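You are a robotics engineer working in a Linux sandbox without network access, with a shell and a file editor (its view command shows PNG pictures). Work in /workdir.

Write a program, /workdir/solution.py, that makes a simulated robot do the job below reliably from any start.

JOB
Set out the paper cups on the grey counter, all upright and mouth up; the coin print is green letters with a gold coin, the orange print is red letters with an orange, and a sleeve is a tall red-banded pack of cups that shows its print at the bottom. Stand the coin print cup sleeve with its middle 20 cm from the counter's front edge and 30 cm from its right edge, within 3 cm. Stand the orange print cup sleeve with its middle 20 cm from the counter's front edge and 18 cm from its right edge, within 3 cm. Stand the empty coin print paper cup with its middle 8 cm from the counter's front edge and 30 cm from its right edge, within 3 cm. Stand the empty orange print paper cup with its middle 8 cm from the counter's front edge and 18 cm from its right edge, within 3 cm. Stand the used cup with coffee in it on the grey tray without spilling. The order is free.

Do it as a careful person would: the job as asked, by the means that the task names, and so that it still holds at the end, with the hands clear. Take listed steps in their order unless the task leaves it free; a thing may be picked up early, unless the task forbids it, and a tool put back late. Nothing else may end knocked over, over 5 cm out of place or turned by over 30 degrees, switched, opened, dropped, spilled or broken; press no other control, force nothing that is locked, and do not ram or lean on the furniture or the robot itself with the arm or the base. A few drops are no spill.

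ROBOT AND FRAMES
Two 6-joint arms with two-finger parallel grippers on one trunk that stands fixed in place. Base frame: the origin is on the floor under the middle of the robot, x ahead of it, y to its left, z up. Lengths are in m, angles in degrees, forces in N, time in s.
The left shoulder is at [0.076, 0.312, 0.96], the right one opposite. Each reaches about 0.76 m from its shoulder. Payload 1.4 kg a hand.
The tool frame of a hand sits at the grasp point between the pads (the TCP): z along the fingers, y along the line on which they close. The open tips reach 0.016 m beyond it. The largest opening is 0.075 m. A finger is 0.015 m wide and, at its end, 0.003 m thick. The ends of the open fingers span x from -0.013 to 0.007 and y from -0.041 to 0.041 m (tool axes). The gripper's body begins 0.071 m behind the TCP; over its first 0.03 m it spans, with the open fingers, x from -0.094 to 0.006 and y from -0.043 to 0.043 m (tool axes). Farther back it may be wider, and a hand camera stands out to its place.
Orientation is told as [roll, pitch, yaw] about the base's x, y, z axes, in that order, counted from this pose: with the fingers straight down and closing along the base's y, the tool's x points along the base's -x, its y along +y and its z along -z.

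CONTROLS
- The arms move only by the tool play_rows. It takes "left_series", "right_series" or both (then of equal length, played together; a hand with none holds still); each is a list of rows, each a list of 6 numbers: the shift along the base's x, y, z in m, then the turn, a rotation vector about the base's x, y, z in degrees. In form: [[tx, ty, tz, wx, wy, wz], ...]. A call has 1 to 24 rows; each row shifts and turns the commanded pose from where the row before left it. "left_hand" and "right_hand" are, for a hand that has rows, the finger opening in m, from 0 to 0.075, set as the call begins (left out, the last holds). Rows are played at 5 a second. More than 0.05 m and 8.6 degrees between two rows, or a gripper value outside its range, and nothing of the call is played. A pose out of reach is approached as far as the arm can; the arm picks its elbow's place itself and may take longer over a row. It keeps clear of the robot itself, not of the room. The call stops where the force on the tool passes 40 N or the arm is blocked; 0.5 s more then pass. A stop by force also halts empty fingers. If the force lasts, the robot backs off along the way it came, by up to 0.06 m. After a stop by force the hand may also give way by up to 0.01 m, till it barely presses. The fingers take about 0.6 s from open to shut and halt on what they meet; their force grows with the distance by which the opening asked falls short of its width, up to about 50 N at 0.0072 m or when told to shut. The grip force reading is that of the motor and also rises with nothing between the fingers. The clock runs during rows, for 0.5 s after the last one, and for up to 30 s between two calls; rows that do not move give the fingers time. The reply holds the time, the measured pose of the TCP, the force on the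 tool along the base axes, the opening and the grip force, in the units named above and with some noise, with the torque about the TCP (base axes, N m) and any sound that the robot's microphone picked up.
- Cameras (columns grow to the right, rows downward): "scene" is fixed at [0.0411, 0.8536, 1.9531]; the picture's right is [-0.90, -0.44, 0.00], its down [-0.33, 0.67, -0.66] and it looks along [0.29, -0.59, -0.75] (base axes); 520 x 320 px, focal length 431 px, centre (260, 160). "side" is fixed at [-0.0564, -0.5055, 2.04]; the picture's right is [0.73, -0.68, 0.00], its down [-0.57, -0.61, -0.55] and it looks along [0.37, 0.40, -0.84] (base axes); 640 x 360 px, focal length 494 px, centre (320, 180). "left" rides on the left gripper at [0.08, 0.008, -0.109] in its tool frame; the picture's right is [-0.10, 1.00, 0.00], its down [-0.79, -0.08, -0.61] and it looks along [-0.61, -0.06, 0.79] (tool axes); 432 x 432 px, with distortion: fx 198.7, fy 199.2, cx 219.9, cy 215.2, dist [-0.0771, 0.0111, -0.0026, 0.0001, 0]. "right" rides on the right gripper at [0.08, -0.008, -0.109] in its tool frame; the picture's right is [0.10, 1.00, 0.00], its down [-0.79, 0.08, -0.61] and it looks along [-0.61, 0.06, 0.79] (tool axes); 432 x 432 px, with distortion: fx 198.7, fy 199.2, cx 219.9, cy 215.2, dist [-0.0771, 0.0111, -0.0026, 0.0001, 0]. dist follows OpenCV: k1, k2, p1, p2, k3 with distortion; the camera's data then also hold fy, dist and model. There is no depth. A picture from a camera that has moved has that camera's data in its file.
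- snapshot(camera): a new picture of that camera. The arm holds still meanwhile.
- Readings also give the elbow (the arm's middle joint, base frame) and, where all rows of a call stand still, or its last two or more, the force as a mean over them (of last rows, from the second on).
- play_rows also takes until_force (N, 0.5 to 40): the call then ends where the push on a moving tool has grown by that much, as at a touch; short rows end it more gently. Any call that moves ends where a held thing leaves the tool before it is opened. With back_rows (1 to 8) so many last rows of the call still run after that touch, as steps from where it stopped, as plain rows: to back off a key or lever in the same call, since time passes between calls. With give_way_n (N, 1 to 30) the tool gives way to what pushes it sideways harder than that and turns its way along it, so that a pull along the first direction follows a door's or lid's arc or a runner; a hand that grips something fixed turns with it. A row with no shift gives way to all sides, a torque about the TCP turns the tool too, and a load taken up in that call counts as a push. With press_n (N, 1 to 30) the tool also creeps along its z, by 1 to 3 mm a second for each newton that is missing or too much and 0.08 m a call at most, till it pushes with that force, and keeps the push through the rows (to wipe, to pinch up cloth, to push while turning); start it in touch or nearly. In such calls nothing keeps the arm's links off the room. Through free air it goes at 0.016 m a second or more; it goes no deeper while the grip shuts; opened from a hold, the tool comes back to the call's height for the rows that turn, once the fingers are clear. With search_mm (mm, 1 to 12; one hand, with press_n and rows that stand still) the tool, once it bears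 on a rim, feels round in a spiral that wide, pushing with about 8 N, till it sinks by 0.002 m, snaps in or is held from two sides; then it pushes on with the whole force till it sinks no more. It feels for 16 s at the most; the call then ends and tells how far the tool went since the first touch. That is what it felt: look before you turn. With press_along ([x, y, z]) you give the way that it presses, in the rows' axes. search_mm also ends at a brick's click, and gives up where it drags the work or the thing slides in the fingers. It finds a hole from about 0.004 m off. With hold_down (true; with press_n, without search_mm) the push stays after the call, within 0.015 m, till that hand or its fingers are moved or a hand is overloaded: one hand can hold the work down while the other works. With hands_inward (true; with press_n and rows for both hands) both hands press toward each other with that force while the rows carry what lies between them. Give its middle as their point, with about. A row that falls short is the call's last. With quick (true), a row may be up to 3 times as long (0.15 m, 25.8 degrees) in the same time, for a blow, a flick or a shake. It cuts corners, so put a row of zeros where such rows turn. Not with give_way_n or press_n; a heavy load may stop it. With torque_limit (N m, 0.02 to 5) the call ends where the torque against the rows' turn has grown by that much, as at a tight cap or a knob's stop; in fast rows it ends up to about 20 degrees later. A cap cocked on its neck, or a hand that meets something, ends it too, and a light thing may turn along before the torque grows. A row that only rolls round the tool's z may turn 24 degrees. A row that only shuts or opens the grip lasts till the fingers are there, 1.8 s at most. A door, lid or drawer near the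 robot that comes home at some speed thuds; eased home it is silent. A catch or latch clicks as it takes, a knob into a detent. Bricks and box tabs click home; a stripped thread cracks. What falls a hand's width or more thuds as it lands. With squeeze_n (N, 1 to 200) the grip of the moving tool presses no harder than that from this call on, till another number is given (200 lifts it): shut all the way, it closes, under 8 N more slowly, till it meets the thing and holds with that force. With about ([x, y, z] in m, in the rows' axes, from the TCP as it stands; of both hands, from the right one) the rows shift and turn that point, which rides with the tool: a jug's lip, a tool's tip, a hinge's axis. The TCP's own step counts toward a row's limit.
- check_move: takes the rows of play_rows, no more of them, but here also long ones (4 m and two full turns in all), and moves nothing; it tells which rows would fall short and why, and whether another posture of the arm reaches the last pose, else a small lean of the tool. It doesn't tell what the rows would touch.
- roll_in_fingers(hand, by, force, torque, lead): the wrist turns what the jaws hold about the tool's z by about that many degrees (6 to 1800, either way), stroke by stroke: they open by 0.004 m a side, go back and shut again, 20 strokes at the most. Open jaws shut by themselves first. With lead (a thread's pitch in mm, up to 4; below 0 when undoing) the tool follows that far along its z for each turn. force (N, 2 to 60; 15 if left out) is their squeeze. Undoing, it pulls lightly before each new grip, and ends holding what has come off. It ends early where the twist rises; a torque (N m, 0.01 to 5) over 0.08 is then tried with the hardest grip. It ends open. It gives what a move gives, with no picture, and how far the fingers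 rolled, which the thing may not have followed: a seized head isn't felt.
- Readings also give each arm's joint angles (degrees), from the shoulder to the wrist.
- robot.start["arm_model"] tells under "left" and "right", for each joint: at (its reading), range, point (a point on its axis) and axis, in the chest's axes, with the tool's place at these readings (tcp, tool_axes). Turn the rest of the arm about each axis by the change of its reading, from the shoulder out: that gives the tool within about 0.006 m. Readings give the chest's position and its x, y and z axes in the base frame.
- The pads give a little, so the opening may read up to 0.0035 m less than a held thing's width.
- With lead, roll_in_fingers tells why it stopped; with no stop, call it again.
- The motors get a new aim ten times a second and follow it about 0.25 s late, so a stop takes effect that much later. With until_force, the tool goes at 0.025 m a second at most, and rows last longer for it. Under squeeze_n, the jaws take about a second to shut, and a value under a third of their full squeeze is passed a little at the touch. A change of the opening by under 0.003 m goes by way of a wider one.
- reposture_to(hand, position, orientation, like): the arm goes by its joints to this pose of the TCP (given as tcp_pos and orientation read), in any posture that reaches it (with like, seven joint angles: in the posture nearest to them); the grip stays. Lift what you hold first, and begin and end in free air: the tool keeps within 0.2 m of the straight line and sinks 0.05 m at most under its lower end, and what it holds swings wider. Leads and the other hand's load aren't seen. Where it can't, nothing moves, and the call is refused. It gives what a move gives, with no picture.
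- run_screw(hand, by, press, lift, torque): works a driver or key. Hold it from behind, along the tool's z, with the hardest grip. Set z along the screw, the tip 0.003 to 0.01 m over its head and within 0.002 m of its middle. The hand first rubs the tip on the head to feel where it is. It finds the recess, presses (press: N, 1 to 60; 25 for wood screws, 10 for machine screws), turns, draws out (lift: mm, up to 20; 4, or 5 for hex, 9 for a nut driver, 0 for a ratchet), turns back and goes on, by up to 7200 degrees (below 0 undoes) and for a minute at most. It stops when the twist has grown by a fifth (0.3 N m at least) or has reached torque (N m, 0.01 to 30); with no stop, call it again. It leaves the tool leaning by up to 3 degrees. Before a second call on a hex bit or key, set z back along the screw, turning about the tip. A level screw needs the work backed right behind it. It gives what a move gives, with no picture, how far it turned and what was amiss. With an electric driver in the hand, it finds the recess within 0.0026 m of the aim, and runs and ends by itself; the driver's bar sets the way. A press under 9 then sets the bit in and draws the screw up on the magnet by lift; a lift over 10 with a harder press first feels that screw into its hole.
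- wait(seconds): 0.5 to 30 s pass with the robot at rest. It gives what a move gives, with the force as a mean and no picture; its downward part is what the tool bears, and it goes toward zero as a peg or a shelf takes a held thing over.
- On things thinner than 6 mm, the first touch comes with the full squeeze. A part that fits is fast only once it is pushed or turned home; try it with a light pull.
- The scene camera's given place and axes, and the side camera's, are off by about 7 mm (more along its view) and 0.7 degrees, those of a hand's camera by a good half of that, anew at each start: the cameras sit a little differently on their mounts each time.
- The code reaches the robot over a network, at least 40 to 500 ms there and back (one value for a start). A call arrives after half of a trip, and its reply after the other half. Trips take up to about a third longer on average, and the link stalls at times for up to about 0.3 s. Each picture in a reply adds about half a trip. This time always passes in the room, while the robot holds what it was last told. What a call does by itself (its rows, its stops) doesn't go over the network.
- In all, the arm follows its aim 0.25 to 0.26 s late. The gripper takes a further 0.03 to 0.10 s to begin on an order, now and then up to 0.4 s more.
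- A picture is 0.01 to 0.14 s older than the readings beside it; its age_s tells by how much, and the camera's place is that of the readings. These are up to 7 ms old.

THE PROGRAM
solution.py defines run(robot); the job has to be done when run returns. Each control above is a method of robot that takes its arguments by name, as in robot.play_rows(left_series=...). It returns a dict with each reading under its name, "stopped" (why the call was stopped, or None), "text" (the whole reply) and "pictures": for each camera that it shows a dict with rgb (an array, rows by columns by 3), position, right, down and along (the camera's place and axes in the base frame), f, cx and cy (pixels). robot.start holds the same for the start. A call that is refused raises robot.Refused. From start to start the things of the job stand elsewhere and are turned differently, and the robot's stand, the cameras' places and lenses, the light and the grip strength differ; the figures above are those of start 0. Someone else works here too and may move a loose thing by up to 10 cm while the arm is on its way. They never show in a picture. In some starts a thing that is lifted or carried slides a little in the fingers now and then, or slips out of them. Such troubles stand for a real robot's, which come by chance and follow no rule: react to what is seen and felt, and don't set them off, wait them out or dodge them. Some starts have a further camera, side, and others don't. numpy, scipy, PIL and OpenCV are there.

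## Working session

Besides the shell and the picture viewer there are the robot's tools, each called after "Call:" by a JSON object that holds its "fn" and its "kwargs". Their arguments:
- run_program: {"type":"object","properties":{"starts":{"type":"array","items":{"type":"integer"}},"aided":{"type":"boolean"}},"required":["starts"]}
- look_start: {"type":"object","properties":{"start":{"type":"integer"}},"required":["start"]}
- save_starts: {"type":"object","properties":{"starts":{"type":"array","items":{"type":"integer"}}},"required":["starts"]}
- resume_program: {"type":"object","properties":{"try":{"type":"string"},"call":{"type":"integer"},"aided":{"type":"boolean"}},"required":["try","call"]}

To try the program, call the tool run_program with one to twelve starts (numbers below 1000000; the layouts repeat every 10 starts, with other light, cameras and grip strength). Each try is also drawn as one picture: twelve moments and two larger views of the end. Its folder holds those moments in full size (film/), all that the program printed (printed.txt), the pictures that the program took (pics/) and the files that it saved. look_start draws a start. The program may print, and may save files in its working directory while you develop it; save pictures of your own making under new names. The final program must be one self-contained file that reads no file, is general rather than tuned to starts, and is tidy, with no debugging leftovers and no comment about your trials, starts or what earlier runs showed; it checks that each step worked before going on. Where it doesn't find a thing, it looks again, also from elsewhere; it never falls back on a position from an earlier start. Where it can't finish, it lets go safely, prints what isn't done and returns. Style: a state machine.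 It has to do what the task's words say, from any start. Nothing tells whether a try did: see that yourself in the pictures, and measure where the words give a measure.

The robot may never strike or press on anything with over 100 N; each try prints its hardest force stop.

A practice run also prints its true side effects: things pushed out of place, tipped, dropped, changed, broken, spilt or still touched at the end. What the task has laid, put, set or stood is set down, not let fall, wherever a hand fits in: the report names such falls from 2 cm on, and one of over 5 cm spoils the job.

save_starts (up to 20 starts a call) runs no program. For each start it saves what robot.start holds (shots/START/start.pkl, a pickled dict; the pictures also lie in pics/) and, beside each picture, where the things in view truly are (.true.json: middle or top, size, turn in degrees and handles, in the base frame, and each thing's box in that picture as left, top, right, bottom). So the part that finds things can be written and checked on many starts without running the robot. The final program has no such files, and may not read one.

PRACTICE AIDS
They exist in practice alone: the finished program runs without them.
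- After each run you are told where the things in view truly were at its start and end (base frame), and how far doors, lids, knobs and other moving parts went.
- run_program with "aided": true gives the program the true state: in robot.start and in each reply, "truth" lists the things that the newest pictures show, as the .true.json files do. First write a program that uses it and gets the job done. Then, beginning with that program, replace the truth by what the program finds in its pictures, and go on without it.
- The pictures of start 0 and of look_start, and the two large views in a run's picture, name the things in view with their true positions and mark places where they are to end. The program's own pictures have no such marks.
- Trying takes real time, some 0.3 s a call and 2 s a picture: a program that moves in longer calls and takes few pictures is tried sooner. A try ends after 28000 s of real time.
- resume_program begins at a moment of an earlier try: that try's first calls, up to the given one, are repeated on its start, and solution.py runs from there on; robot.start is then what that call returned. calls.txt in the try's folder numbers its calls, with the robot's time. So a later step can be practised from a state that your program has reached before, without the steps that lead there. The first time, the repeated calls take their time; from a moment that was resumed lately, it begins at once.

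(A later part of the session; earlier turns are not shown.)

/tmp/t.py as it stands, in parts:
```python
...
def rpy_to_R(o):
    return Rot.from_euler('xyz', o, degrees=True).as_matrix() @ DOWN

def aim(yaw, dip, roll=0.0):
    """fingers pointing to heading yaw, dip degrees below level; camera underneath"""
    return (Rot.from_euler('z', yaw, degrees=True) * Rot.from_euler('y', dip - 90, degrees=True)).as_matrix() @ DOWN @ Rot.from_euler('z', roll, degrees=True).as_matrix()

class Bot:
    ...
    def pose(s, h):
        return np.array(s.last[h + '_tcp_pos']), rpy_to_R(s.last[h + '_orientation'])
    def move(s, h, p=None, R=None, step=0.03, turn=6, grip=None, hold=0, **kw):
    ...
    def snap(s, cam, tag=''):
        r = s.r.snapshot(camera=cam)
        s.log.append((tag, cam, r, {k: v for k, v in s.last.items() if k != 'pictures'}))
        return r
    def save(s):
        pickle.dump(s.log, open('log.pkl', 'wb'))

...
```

```bash
cd /workdir/dev && cat > kin.py <<'EOF'

SH = {'left': np.array([0.06, 0.3, 0.96]), 'right': np.array([0.06, -0.3, 0.96])}
L1, L2, BETA, L3 = 0.264, np.hypot(0.245, 0.06), np.degrees(np.arctan2(0.06, 0.245)), 0.074
TOOL = np.array([0.044, 0, 0.1663])
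LIM = np.array([[-140, 140], [-88, 118], [14, 175], [-88, 88], [-88, 88], [-118, 118]], float)
def ik(h, p, R):
    w = np.asarray(p) - R @ TOOL - SH[h]
    psi = np.arctan2(w[1], w[0]); c, s = np.cos(psi), np.sin(psi)
    T = np.array([[c, s, 0], [-s, c, 0], [0, 0, 1]]) @ R
    phi = np.arctan2(-T[2, 2], T[0, 2]); yaw = np.arcsin(np.clip(T[1, 2], -1, 1))
    up = np.array([np.sin(phi), 0, np.cos(phi)])
    roll = np.arctan2(up @ T[:, 1], -up @ T[:, 0])
    a = np.hypot(w[0], w[1]) - 0.02 - L3 * np.cos(phi); b = w[2] + L3 * np.sin(phi)
    D = np.hypot(a, b); cg = (D * D - L1 * L1 - L2 * L2) / (2 * L1 * L2)
    if abs(cg) > 1: return None
    g = np.arccos(cg)
    q2 = np.degrees(np.arctan2(a, b) - np.arctan2(L2 * np.sin(g), L1 + L2 * np.cos(g)))
    q3 = np.degrees(g) + BETA
    return np.array([np.degrees(psi), q2, q3, np.degrees(phi) - q2 - q3 + 90, np.degrees(yaw), np.degrees(roll)])
def fk(h, q):
    Rz = Rot.from_euler('z', q[0], degrees=True).as_matrix()
    a2 = np.radians(q[1]); a3 = np.radians(q[1] + q[2] - BETA); phi = q[1] + q[2] - 90 + q[3]
    w = np.array([0.02 + L1 * np.sin(a2) + L2 * np.sin(a3) + L3 * np.cos(np.radians(phi)), 0, L1 * np.cos(a2) + L2 * np.cos(a3) - L3 * np.sin(np.radians(phi))])
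    R = Rz @ Rot.from_euler('YZ', [phi, q[4]], degrees=True).as_matrix() @ aim(0, 0, q[5])
    return SH[h] + Rz @ w + R @ TOOL, R
def okq(q, m=1): return q is not None and np.all(q > LIM[:, 0] + m) and np.all(q < LIM[:, 1] - m)

def jmove(s, h, p, R, step=0.035, turn=6, **kw):
    p0, R0 = s.cmd[h]
    q0, q1 = ik(h, p0, R0), ik(h, p, R)
    assert okq(q1, 0), (p, q1)
    n = 1
    while True:
        P = [(p0, R0)] + [fk(h, q0 + (q1 - q0) * k / n) for k in range(1, n + 1)]
        rows = [list(b[0] - a[0]) + list(Rot.from_matrix(b[1] @ a[1].T).as_rotvec(degrees=True)) for a, b in zip(P, P[1:])]
        A = np.array(rows)
        if np.linalg.norm(A[:, :3], axis=1).max() < step and np.linalg.norm(A[:, 3:], axis=1).max() < turn: break
        n += 1
    while rows:
        s.last = s.r.play_rows(**{h + '_series': [[float(x) for x in r] for r in rows[:24]]}, **kw)
        rows = rows[24:]
        if s.last['stopped'] or 'reach' in s.last['text']: print('STOP', s.last['stopped'], [l for l in s.last['text'].split('\n') if 'reach' in l]); s.cmd[h] = s.pose(h); return
    s.cmd[h] = (np.array(p), R)
    q, Q = s.pose(h)
    print(h, 'J t=%.1f' % s.last['time_s'], 'cmd', np.array(p), 'err mm', ((q - p) * 1000).round(1), 'deg', Rot.from_matrix(Q @ R.T).as_rotvec(degrees=True).round(1), 'F', s.last[h + '_wrist_force'])
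Bot.jmove = jmove
EOF
cat base.py kin.py > /tmp/t.py; cat >> /tmp/t.py <<'EOF'
for st in (0,5,6):
  d=pickle.load(open(f'/workdir/shots/{st}/start.pkl','rb'))
  for h in ('left','right'):
    q=ik(h,d[h+'_tcp_pos'],rpy_to_R(d[h+'_orientation'])); print(q,d[h+'_joint angles'],fk(h,q)[0]-d[h+'_tcp_pos'],np.abs(fk(h,q)[1]-rpy_to_R(d[h+'_orientation'])).max())
for h,p,R in [('right', [0.33, -0.12, 1.2], aim(60, 0)),('right', [0.45, -0.12, 1.25], aim(0, 0)),('left',[0.33, 0.08, 1.2], aim(-90, 35)),('left',[0.40, 0.0, 1.25], aim(-70, 35))]:
    q=ik(h,p,R); print(q, fk(h,q)[0]-p, np.abs(fk(h,q)[1]-R).max())
EOF
python3 /tmp/t.py
cat > e1.py <<'EOF'
def run(robot):
    b = Bot(robot)
    b.jmove('right', [0.42, -0.12, 1.22], aim(15, 0))
    b.move('right', hold=2)
    b.jmove('left', [0.36, 0.02, 1.25], aim(-85, 35))
    b.snap('left'); b.snap('scene'); b.snap('side'); b.snap('right')
    b.move('right', grip=0.0, hold=4)
    b.snap('left'); b.snap('right')
    b.move('right', grip=0.075, hold=4)
    b.jmove('right', [0.42, -0.12, 1.22], aim(15, 0, 90))
    b.snap('left')
    b.jmove('right', [0.42, -0.12, 1.22], aim(15, 0, -90))
    b.snap('left')
    b.jmove('right', [0.42, -0.1, 1.22], aim(75, 0, 0))
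    b.snap('left')
    b.jmove('left', [0.3, 0.3, 1.15], aim(0, 50))
    b.jmove('right', [0.42, -0.3, 1.2], aim(0, 20))
    b.snap('right')
    b.jmove('right', [0.50, -0.3, 1.05], aim(0, 20))
    b.snap('right')
    b.jmove('right', [0.56, -0.3, 0.99], aim(0, 20))
    b.snap('right')
    b.jmove('right', [0.40, -0.25, 1.1], aim(20, 50))
    b.snap('right')
    b.jmove('right', [0.40, -0.2, 1.2], aim(20, 60))
    b.snap('right')
    b.jmove('left', [0.45, 0.1, 1.05], aim(-40, 40))
    b.snap('left')
    b.jmove('left', [0.53, 0.03, 1.05], aim(-40, 50))
    b.snap('left')
    b.save()
EOF
cat base.py kin.py e1.py > ../solution.py
```

```text
[36.2075  1.2616 90.5822 86.3845  0.5669 36.0019] [-36.2, 1.3, 0.0, 90.7, 86.4, 90.5, -36.0] [-0. -0.  0.] 4.475586568020162e-16
[ -0.3295   7.9087 118.3902  54.2019   0.198   -0.2295] [-0.3, 7.9, 0.0, 118.4, 54.2, 89.8, -0.2] [-0.  0. -0.] 7.025630077706069e-16
[36.2358  1.4665 90.7389 87.7226  0.4414 35.8368] [-36.2, 1.4, 0.0, 90.8, 87.7, 90.5, -35.8] [ 0. -0.  0.] 2.220446049250313e-16
[-35.8795   1.269   90.7504  88.341   -0.0119 -35.5789] [-35.9, 1.3, 0.0, 90.7, 88.3, 90.0, -35.6] [-0.  0.  0.] 5.551115123125783e-16
[36.2255  1.3553 90.7546 87.4556  0.4257 36.1266] [-36.2, 1.3, 0.0, 90.8, 87.5, 90.5, -36.0] [-0.  0.  0.] 2.482822974991805e-16
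[-0.266  26.8568 93.3648 59.5798  0.3009 -0.266 ] [-0.3, 26.8, 0.0, 93.4, 59.6, 89.7, -0.2] [0. 0. 0.] 1.1102230246251565e-16
[ 10.8995 -33.9503 122.7765   1.1737  49.1005  -0.    ] [ 0. -0. -0.] 3.802936906451845e-16
[ 38.8219 -10.453   97.0632   3.3897 -38.8219   0.    ] [-0.  0.  0.] 3.8647384134671893e-16
[-21.9864  12.8942  45.5501  93.4233 -49.427   54.8577] [0. 0. 0.] 4.440892098500626e-16Traceback (most recent call last):
  File "/tmp/t.py", line 100, in <module>
    q=ik(h,p,R); print(q, fk(h,q)[0]-p, np.abs(fk(h,q)[1]-R).max())
                          ~~^^^^^
  File "/tmp/t.py", line 69, in fk
    Rz = Rot.from_euler('z', q[0], degrees=True).as_matrix()
                             ~^^^
TypeError: 'NoneType' object is not subscriptable
```

Call:
{"fn": "run_program", "kwargs": {"starts": [5], "aided": true}}

```text
start 5: the program crashed; ended at 6 s after 2 calls; force stops 0; side effects: none; picture: runs/005_start5/film.png
truly, at the start (base frame, m): orange print paper cup middle [0.596, -0.02, 0.939], turned -90.0 degrees; tray top [0.656, 0.21, 0.904], turned 0.0 degrees; orange print paper cup middle [0.669, -0.197, 0.939], turned 119.0 degrees; service counter top [0.43, 0.34, 0.9], turned -90.0 degrees; coin print paper cup middle [0.486, -0.024, 0.939], turned -165.0 degrees; coin print cup sleeve middle [0.709, -0.06, 1.002], turned 17.0 degrees; orange print cup sleeve middle [0.65, -0.303, 1.005], turned 1.0 degrees; microfibre cloth middle [0.46, 0.569, 0.903], its own corners [[0.295, 0.739, 0.903], [0.293, 0.415, 0.904], [0.616, 0.407, 0.903], [0.618, 0.729, 0.905]], 100% lying open
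truly, at the end (base frame, m): orange print paper cup middle [0.596, -0.02, 0.939], turned -90.0 degrees; tray top [0.656, 0.21, 0.904], turned 0.0 degrees; orange print paper cup middle [0.669, -0.197, 0.939], turned 119.0 degrees; service counter top [0.43, 0.34, 0.9], turned -90.0 degrees; coin print paper cup middle [0.486, -0.024, 0.939], turned -165.0 degrees; coin print cup sleeve middle [0.709, -0.06, 1.002], turned 17.0 degrees; orange print cup sleeve middle [0.65, -0.303, 1.005], turned 1.0 degrees; microfibre cloth middle [0.46, 0.569, 0.903], its own corners [[0.295, 0.739, 0.903], [0.293, 0.415, 0.904], [0.616, 0.407, 0.903], [0.618, 0.729, 0.905]], 100% lying open
right J t=4.6 cmd [ 0.42 -0.12  1.22] err mm [ 2.  -1.8 -0.4] deg [-0.4  0.3  0.4] F [1.3, -1.2, 0.1]
right t=5.8 cmd [ 0.42 -0.12  1.22] err mm [ 1.9 -1.8 -0.4] deg [-0.4  0.3  0.4] w 0.0748 0.1 F [1.1, -0.1, 1.6] []
Traceback (most recent call last):
  File "solution.py", line 99, in run
    b.jmove('left', [0.36, 0.02, 1.25], aim(-85, 35))
    ~~~~~~~^^^^^^^^^^^^^^^^^^^^^^^^^^^^^^^^^^^^^^^^^^
  File "solution.py", line 79, in jmove
    assert okq(q1, 0), (p, q1)
           ~~~^^^^^^^
AssertionError: ([0.36, 0.02, 1.25], None)
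```

```bash
cd /workdir/dev && cat > dry.py <<'EOF'
import sys,pickle,numpy as np,runpy,os,json,glob
from scipy.spatial.transform import Rotation as Rot
DOWN=np.diag([-1.,1,-1])
class Fake:
    class Refused(Exception): pass
    def __init__(s,st):
        s.start=pickle.load(open(f'/workdir/shots/{st}/start.pkl','rb')); s.st=dict(s.start)
        seen={}
        for f in glob.glob(f'/workdir/shots/{st}/pics/*.true.json'):
            for t in json.load(open(f))['things']: seen[t['name'],str(t.get('centre'))]=t
        s.start['truth']=s.st['truth']=list(seen.values())
    def play_rows(s,**k):
        for h in('left','right'):
            p=np.array(s.st[h+'_tcp_pos']);R=Rot.from_euler('xyz',s.st[h+'_orientation'],degrees=True)
            for r in k.get(h+'_series',[]):
                p=p+r[:3];R=Rot.from_rotvec(r[3:],degrees=True)*R
            s.st[h+'_tcp_pos']=list(p);s.st[h+'_orientation']=list(R.as_euler('xyz',degrees=True))
        return dict(s.st)
    def snapshot(s,camera): return dict(s.st)
    def wait(s,seconds): return dict(s.st)
os.chdir('/tmp')
runpy.run_path('/workdir/solution.py')['run'](Fake(int(sys.argv[1])))
EOF
cat > e1.py <<'EOF'
def run(robot):
    b = Bot(robot)
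    b.jmove('right', [0.42, -0.12, 1.17], aim(15, 0))
    b.jmove('left', [0.36, 0.02, 1.16], aim(-75, 25))
    b.snap('left'); b.snap('scene'); b.snap('side'); b.snap('right')
    b.move('right', grip=0.0, hold=4)
    b.snap('left'); b.snap('right')
    b.move('right', grip=0.075, hold=4)
    b.jmove('right', [0.42, -0.12, 1.17], aim(15, 0, 90))
    b.snap('left')
    b.jmove('right', [0.42, -0.12, 1.17], aim(15, 0, -90))
    b.snap('left')
    b.jmove('right', [0.40, -0.12, 1.17], aim(75, 0, 0))
    b.snap('left')
    b.jmove('left', [0.3, 0.3, 1.15], aim(0, 50))
    b.jmove('right', [0.42, -0.3, 1.2], aim(0, 20))
    b.snap('right')
    b.jmove('right', [0.50, -0.3, 1.05], aim(0, 20))
    b.snap('right')
    b.jmove('right', [0.56, -0.3, 0.99], aim(0, 20))
    b.snap('right')
    b.jmove('right', [0.40, -0.25, 1.1], aim(20, 50))
    b.snap('right')
    b.jmove('right', [0.35, -0.2, 1.17], aim(20, 55))
    b.snap('right')
    b.jmove('left', [0.45, 0.1, 1.05], aim(-40, 40))
    b.snap('left')
    b.jmove('left', [0.52, 0.04, 1.05], aim(-35, 40))
    b.snap('left')
    b.save()
EOF
cat base.py kin.py e1.py > ../solution.py; python3 dry.py 5 | tail -3
```

```text
right J t=0.0 cmd [ 0.35 -0.2   1.17] err mm [-0.  0. -0.] deg [ 0.  0. -0.] F [-0.8, 0.8, 0.2]
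left J t=0.0 cmd [0.45 0.1  1.05] err mm [-0.  0.  0.] deg [ 0.  0. -0.] F [0.3, -0.9, 0.8]
left J t=0.0 cmd [0.52 0.04 1.05] err mm [-0.  0.  0.] deg [ 0.  0. -0.] F [0.3, -0.9, 0.8]/workdir/solution.py:97: UserWarning: Gimbal lock detected. Setting third angle to zero since it is not possible to uniquely determine all angles.
  b.jmove('right', [0.42, -0.12, 1.17], aim(15, 0))
/workdir/solution.py:98: UserWarning: Gimbal lock detected. Setting third angle to zero since it is not possible to uniquely determine all angles.
  b.jmove('left', [0.36, 0.02, 1.16], aim(-75, 25))
/workdir/solution.py:100: UserWarning: Gimbal lock detected. Setting third angle to zero since it is not possible to uniquely determine all angles.
  b.move('right', grip=0.0, hold=4)
/workdir/solution.py:102: UserWarning: Gimbal lock detected. Setting third angle to zero since it is not possible to uniquely determine all angles.
  b.move('right', grip=0.075, hold=4)
/workdir/solution.py:107: UserWarning: Gimbal lock detected. Setting third angle to zero since it is not possible to uniquely determine all angles.
  b.jmove('right', [0.40, -0.12, 1.17], aim(75, 0, 0))
/workdir/solution.py:109: UserWarning: Gimbal lock detected. Setting third angle to zero since it is not possible to uniquely determine all angles.
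  b.jmove('left', [0.3, 0.3, 1.15], aim(0, 50))
```

Call:
{"fn": "run_program", "kwargs": {"starts": [5], "aided": true}}

```text
start 5: the program ran to its end; ended at 47 s after 32 calls; force stops 0; side effects: none; picture: runs/006_start5/film.png
truly, at the start (base frame, m): orange print paper cup middle [0.596, -0.02, 0.939], turned -90.0 degrees; tray top [0.656, 0.21, 0.904], turned 0.0 degrees; orange print paper cup middle [0.669, -0.197, 0.939], turned 119.0 degrees; service counter top [0.43, 0.34, 0.9], turned -90.0 degrees; coin print paper cup middle [0.486, -0.024, 0.939], turned -165.0 degrees; coin print cup sleeve middle [0.709, -0.06, 1.002], turned 17.0 degrees; orange print cup sleeve middle [0.65, -0.303, 1.005], turned 1.0 degrees; microfibre cloth middle [0.46, 0.569, 0.903], its own corners [[0.295, 0.739, 0.903], [0.293, 0.415, 0.904], [0.616, 0.407, 0.903], [0.618, 0.729, 0.905]], 100% lying open
truly, at the end (base frame, m): orange print paper cup middle [0.596, -0.02, 0.939], turned -90.0 degrees; tray top [0.656, 0.21, 0.904], turned 0.0 degrees; orange print paper cup middle [0.669, -0.197, 0.939], turned 119.0 degrees; service counter top [0.43, 0.34, 0.9], turned -90.0 degrees; coin print paper cup middle [0.486, -0.024, 0.939], turned -165.0 degrees; coin print cup sleeve middle [0.709, -0.06, 1.002], turned 17.0 degrees; orange print cup sleeve middle [0.65, -0.303, 1.005], turned 1.0 degrees; sorting tray middle [0.656, 0.21, 0.911], turned 0.0 degrees; rubber stamp middle [0.836, -0.19, 0.939], turned -90.0 degrees
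right J t=4.6 cmd [ 0.42 -0.12  1.17] err mm [ 1.8 -1.7 -0.5] deg [-0.5  0.6  0.3] F [1.1, -0.9, -0.4]
left J t=9.0 cmd [0.36 0.02 1.16] err mm [ 0.4  1.8 -8.7] deg [0.8 1.  0.2] F [-2.4, 1.9, -4.2]
right t=11.4 cmd [ 0.42 -0.12  1.17] err mm [ 1.8 -1.9 -0.5] deg [-0.4  0.6  0.2] w 0.0003 35.7 F [1.3, 0.5, 1.6] []
right t=13.6 cmd [ 0.42 -0.12  1.17] err mm [ 1.8 -1.9 -0.6] deg [-0.3  0.6  0.2] w 0.0752 0.0 F [1.9, 0.2, 0.3] []
right J t=17.4 cmd [ 0.42 -0.12  1.17] err mm [ 2.1  1.3 -0.6] deg [-0.6  0.2  0.1] F [1.6, 2.8, 2.3]
right J t=24.9 cmd [ 0.42 -0.12  1.17] err mm [-0.4 -2.5 -3.4] deg [0.1 0.3 0.3] F [-1.3, -1.8, -0.1]
right J t=29.4 cmd [ 0.4  -0.12  1.17] err mm [-1.1  1.6 -3.6] deg [-0.1  0.3 -0.1] F [-3.7, 1.0, -2.7]
left J t=32.8 cmd [0.3  0.3  1.15] err mm [ 4.4  0.4 -0.7] deg [ 0.1 -0.5 -0.6] F [1.6, -0.9, 4.0]
right J t=36.0 cmd [ 0.42 -0.3   1.2 ] err mm [ 1.5  2.9 -3.9] deg [0.1 0.2 0.7] F [2.8, -0.8, 3.2]
right J t=37.9 cmd [ 0.5  -0.3   1.05] err mm [-0.3  1.3  3.6] deg [-0.1 -0.   0.2] F [-0.2, 0.4, 2.0]
right J t=39.2 cmd [ 0.56 -0.3   0.99] err mm [-4.3  0.9 -3.8] deg [-0.1  1.1  0.1] F [-5.1, -0.3, -0.3]
right J t=41.6 cmd [ 0.4  -0.25  1.1 ] err mm [ 1.4 -1.4 -4.2] deg [ 0.   0.4 -0.7] F [0.1, -0.1, -2.8]
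right J t=42.9 cmd [ 0.35 -0.2   1.17] err mm [ 0.   0.9 -0.8] deg [ 0.1 -0.4  0.4] F [-3.1, -3.2, -6.2]
left J t=45.4 cmd [0.45 0.1  1.05] err mm [0.1 1.5 5.2] deg [-0.1 -0.4  0.8] F [-0.4, 0.0, 1.7]
left J t=46.8 cmd [0.52 0.04 1.05] err mm [-1.1  1.7  1.6] deg [-0.3 -0.5 -0.2] F [-8.0, 5.1, -4.1]
```

```bash
cd /workdir/dev && cat > mont.py <<'EOF'
import sys,glob
from PIL import Image, ImageDraw
# mont.py cols size files...
cols=int(sys.argv[1]); S=int(sys.argv[2]); fs=sys.argv[3:]
rows=(len(fs)+cols-1)//cols
ims=[Image.open(f).convert('RGB') for f in fs]
H=max(int(S*i.height/i.width) for i in ims)
im=Image.new('RGB',(cols*S,rows*H))
for i,(f,a) in enumerate(zip(fs,ims)):
    a=a.resize((S,int(S*a.height/a.width)),Image.LANCZOS)
    ImageDraw.Draw(a).text((3,3),f.split('/')[-1],fill=(255,255,0))
    im.paste(a,((i%cols)*S,(i//cols)*H))
im.save('/tmp/m.png')
EOF
cd ..; R=$(ls -d runs/* | tail -1); python3 dev/mont.py 3 520 $(ls $R/pics/*_left.png | sed -n 2,6p) $(ls $R/pics/*_right.png | sed -n 3p)
```

```text
(no output)
```

View /tmp/m.png

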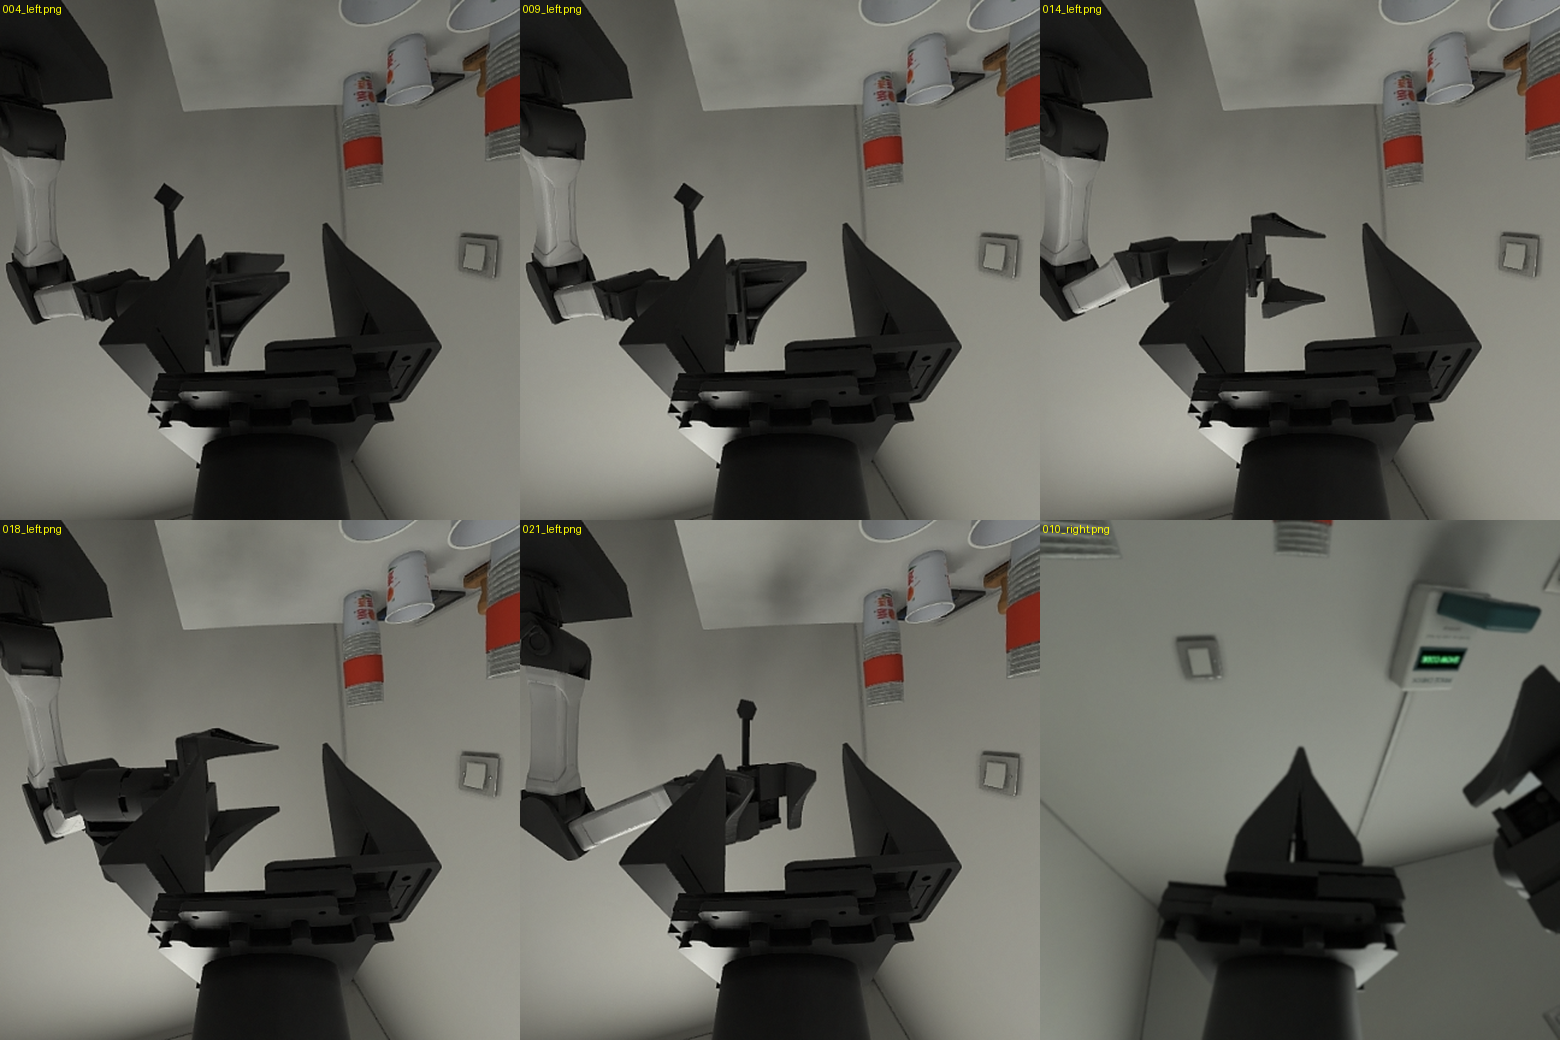

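```bash
cd /workdir; R=$(ls -d runs/* | tail -1); python3 dev/mont.py 3 520 $(ls $R/pics/*_right.png | sed -n 5,8p) $(ls $R/pics/*_left.png | sed -n 7,8p); python3 -c "
from PIL import Image
import numpy as np
a=Image.open('$R/pics/009_left.png').crop((130,140,270,320)).resize((700,900),Image.BICUBIC)
b=Image.open('$R/pics/014_left.png').crop((130,140,270,320)).resize((700,900),Image.BICUBIC)
im=Image.new('RGB',(1400,900)); im.paste(a,(0,0)); im.paste(b,(700,0))
im=Image.fromarray((255*(np.array(im)/255)**0.55).astype('uint8')); im.save('/tmp/h.png')"
```

```text
(no output)
```

View /tmp/m.png

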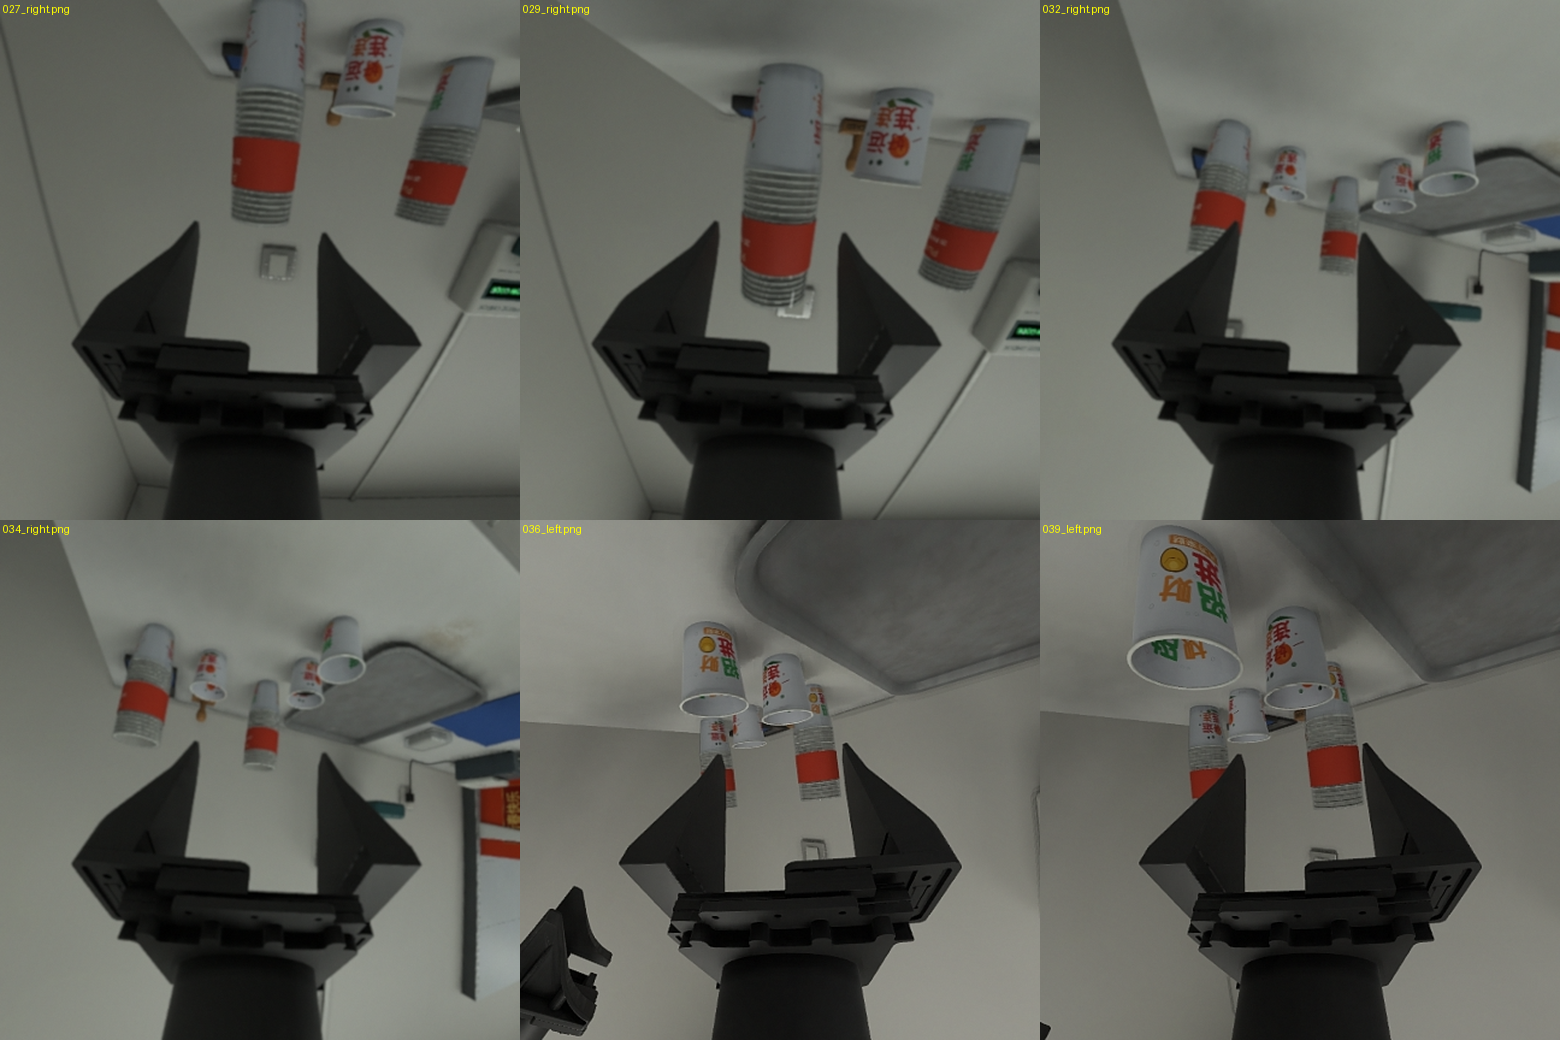

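View /tmp/h.png

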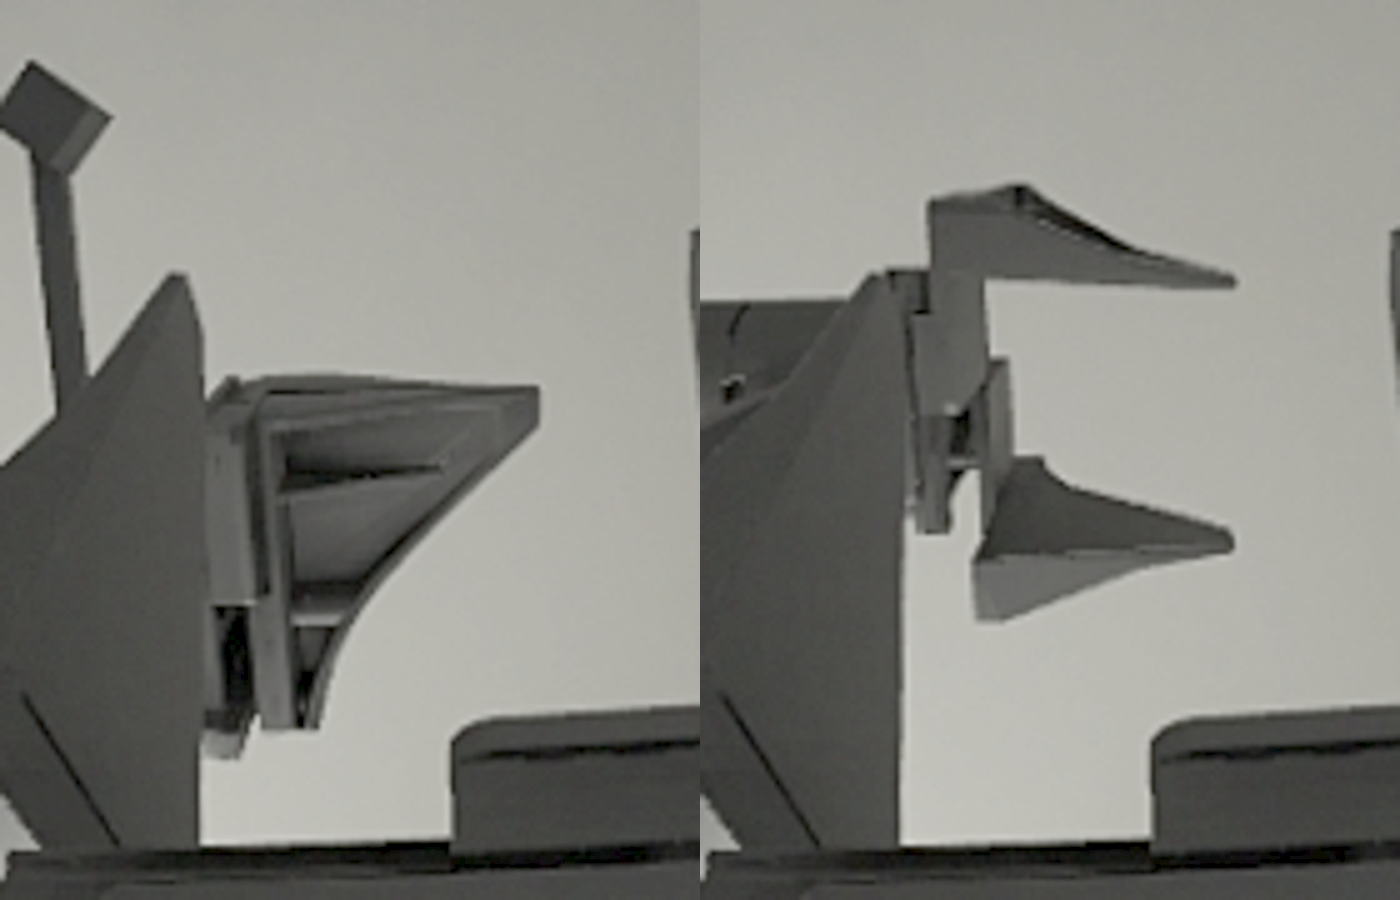

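```bash
cd /workdir/dev && cat > vis0.py <<'EOF'
import numpy as np, cv2, json, pickle, glob
from PIL import Image
from scipy.spatial.transform import Rotation as Rot
np.set_printoptions(precision=4, suppress=True, linewidth=160)
def load(png):
    d=json.load(open(png[:-4]+'.json')); d['rgb']=np.array(Image.open(png).convert('RGB')); return d
def proj(c,P):
    A=np.array([c['right'],c['down'],c['along']]); X=(np.asarray(P)-c['position'])@A.T
    x,y=X[...,0]/X[...,2],X[...,1]/X[...,2]
    if 'dist' in c:
        k1,k2,p1,p2,_=c['dist']; r=x*x+y*y; g=1+k1*r+k2*r*r
        x,y=x*g+2*p1*x*y+p2*(r+2*x*x),y*g+p1*(r+2*y*y)+2*p2*x*y
    return np.stack([c['f']*x+c['cx'],c.get('fy',c['f'])*y+c['cy']],-1)
def circ(x,y,z,r,n=60):
    a=np.linspace(0,2*np.pi,n); return np.stack([x+r*np.cos(a),y+r*np.sin(a),z+0*a],-1)
def draw(c,curves,k=3,gamma=0.7):
    im=cv2.resize((255*(c['rgb']/255.)**gamma).astype('uint8'),None,fx=k,fy=k,interpolation=cv2.INTER_CUBIC)
    for P in curves:
        u=(proj(c,P)+0.5)*k-0.5
        cv2.polylines(im,[np.round(u*8).astype('int32')],False,(0,255,255),1,cv2.LINE_AA,3)
    return im
EOF
cat > /tmp/t.py <<'EOF'
import sys; sys.path.insert(0,'/workdir/dev')
from vis0 import *
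R='/workdir/runs/006_start5/pics/'
cups=[(0.596,-0.02),(0.669,-0.197),(0.486,-0.024)]; sl=[(0.709,-0.06,1.103),(0.65,-0.303,1.11)]
cv=[circ(x,y,z,r) for x,y in cups for z,r in((0.9,0.026),(0.978,0.0365))]+[circ(x,y,z,r) for x,y,t in sl for z,r in((0.9,0.026),(0.978,0.0365),(t,0.0365))]
cv.append(np.linspace([0.3,-0.43,0.9],[0.9,-0.43,0.9],30)); cv.append(np.linspace([0.3,-0.43,0.9],[0.3,0.5,0.9],30))
a=draw(load(R+'029_right.png'),cv,2)[:640]; b=draw(load(R+'039_left.png'),cv,2)[:640]
c=draw(load(R+'034_right.png'),cv,2)[:640]; d=draw(load(R+'004_left.png'),cv,2)[:640]
Image.fromarray(np.vstack([np.hstack([a,b]),np.hstack([c,d])])).save('/tmp/m.png')
EOF
python3 /tmp/t.py
```

```text
/workdir/dev/vis0.py:20: RuntimeWarning: invalid value encountered in cast
  cv2.polylines(im,[np.round(u*8).astype('int32')],False,(0,255,255),1,cv2.LINE_AA,3)
```

View /tmp/m.png

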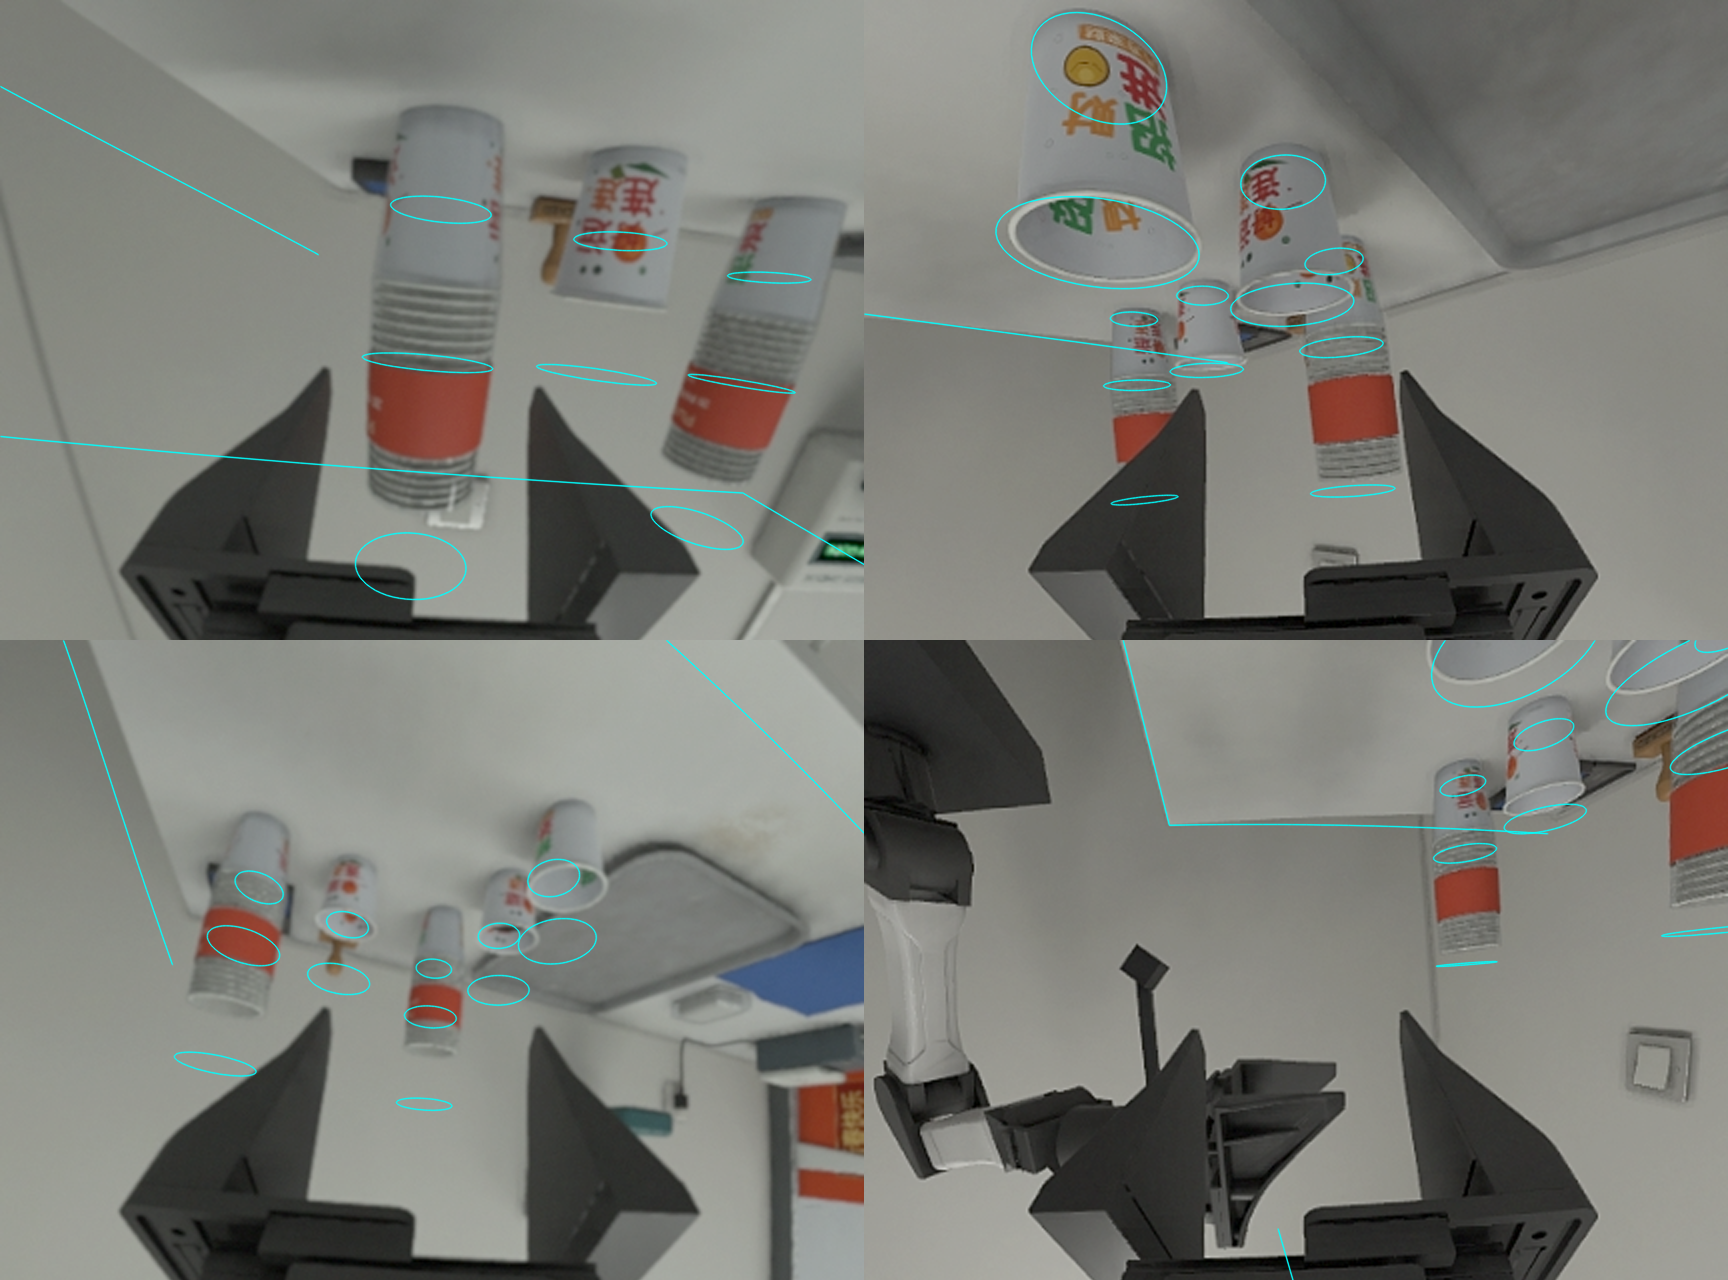

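```bash
cd /workdir/dev && cat > /tmp/t.py <<'EOF'
import sys; sys.path.insert(0,'/workdir/dev')
from vis0 import *
def pan(c,box,k):
    im=c['rgb'].astype('float32')+4
    s=cv2.GaussianBlur(im,(0,0),0.8)
    b=np.log(s[...,2]/s[...,0]); 
    x0,y0,x1,y1=box; b=b[y0:y1,x0:x1]; b=b-np.median(b)
    L=np.log(cv2.GaussianBlur(im.mean(2),(0,0),0.7))
    g=np.hypot(cv2.Sobel(L,-1,1,0),cv2.Sobel(L,-1,0,1))[y0:y1,x0:x1]/8
    o=[(255*(c['rgb'][y0:y1,x0:x1]/c['rgb'][y0:y1,x0:x1].max())).astype('uint8'),np.clip(128+b*1200,0,255).astype('uint8')[...,None].repeat(3,2),np.clip(g*4000,0,255).astype('uint8')[...,None].repeat(3,2)]
    return np.hstack([cv2.resize(a,(500,330),interpolation=cv2.INTER_CUBIC) for a in o])
R='/workdir/runs/006_start5/pics/'
rows=[pan(load(R+'034_right.png'),(40,30,380,255),2),pan(load('/workdir/shots/7/pics/000_scene.png'),(130,60,400,240),2),pan(load('/workdir/shots/8/pics/000_scene.png'),(130,40,340,180),2),pan(load('/workdir/shots/9/pics/000_scene.png'),(160,80,520,320),2)]
Image.fromarray(np.vstack(rows)).save('/tmp/m.png')
EOF
python3 /tmp/t.py
```

```text
(no output)
```

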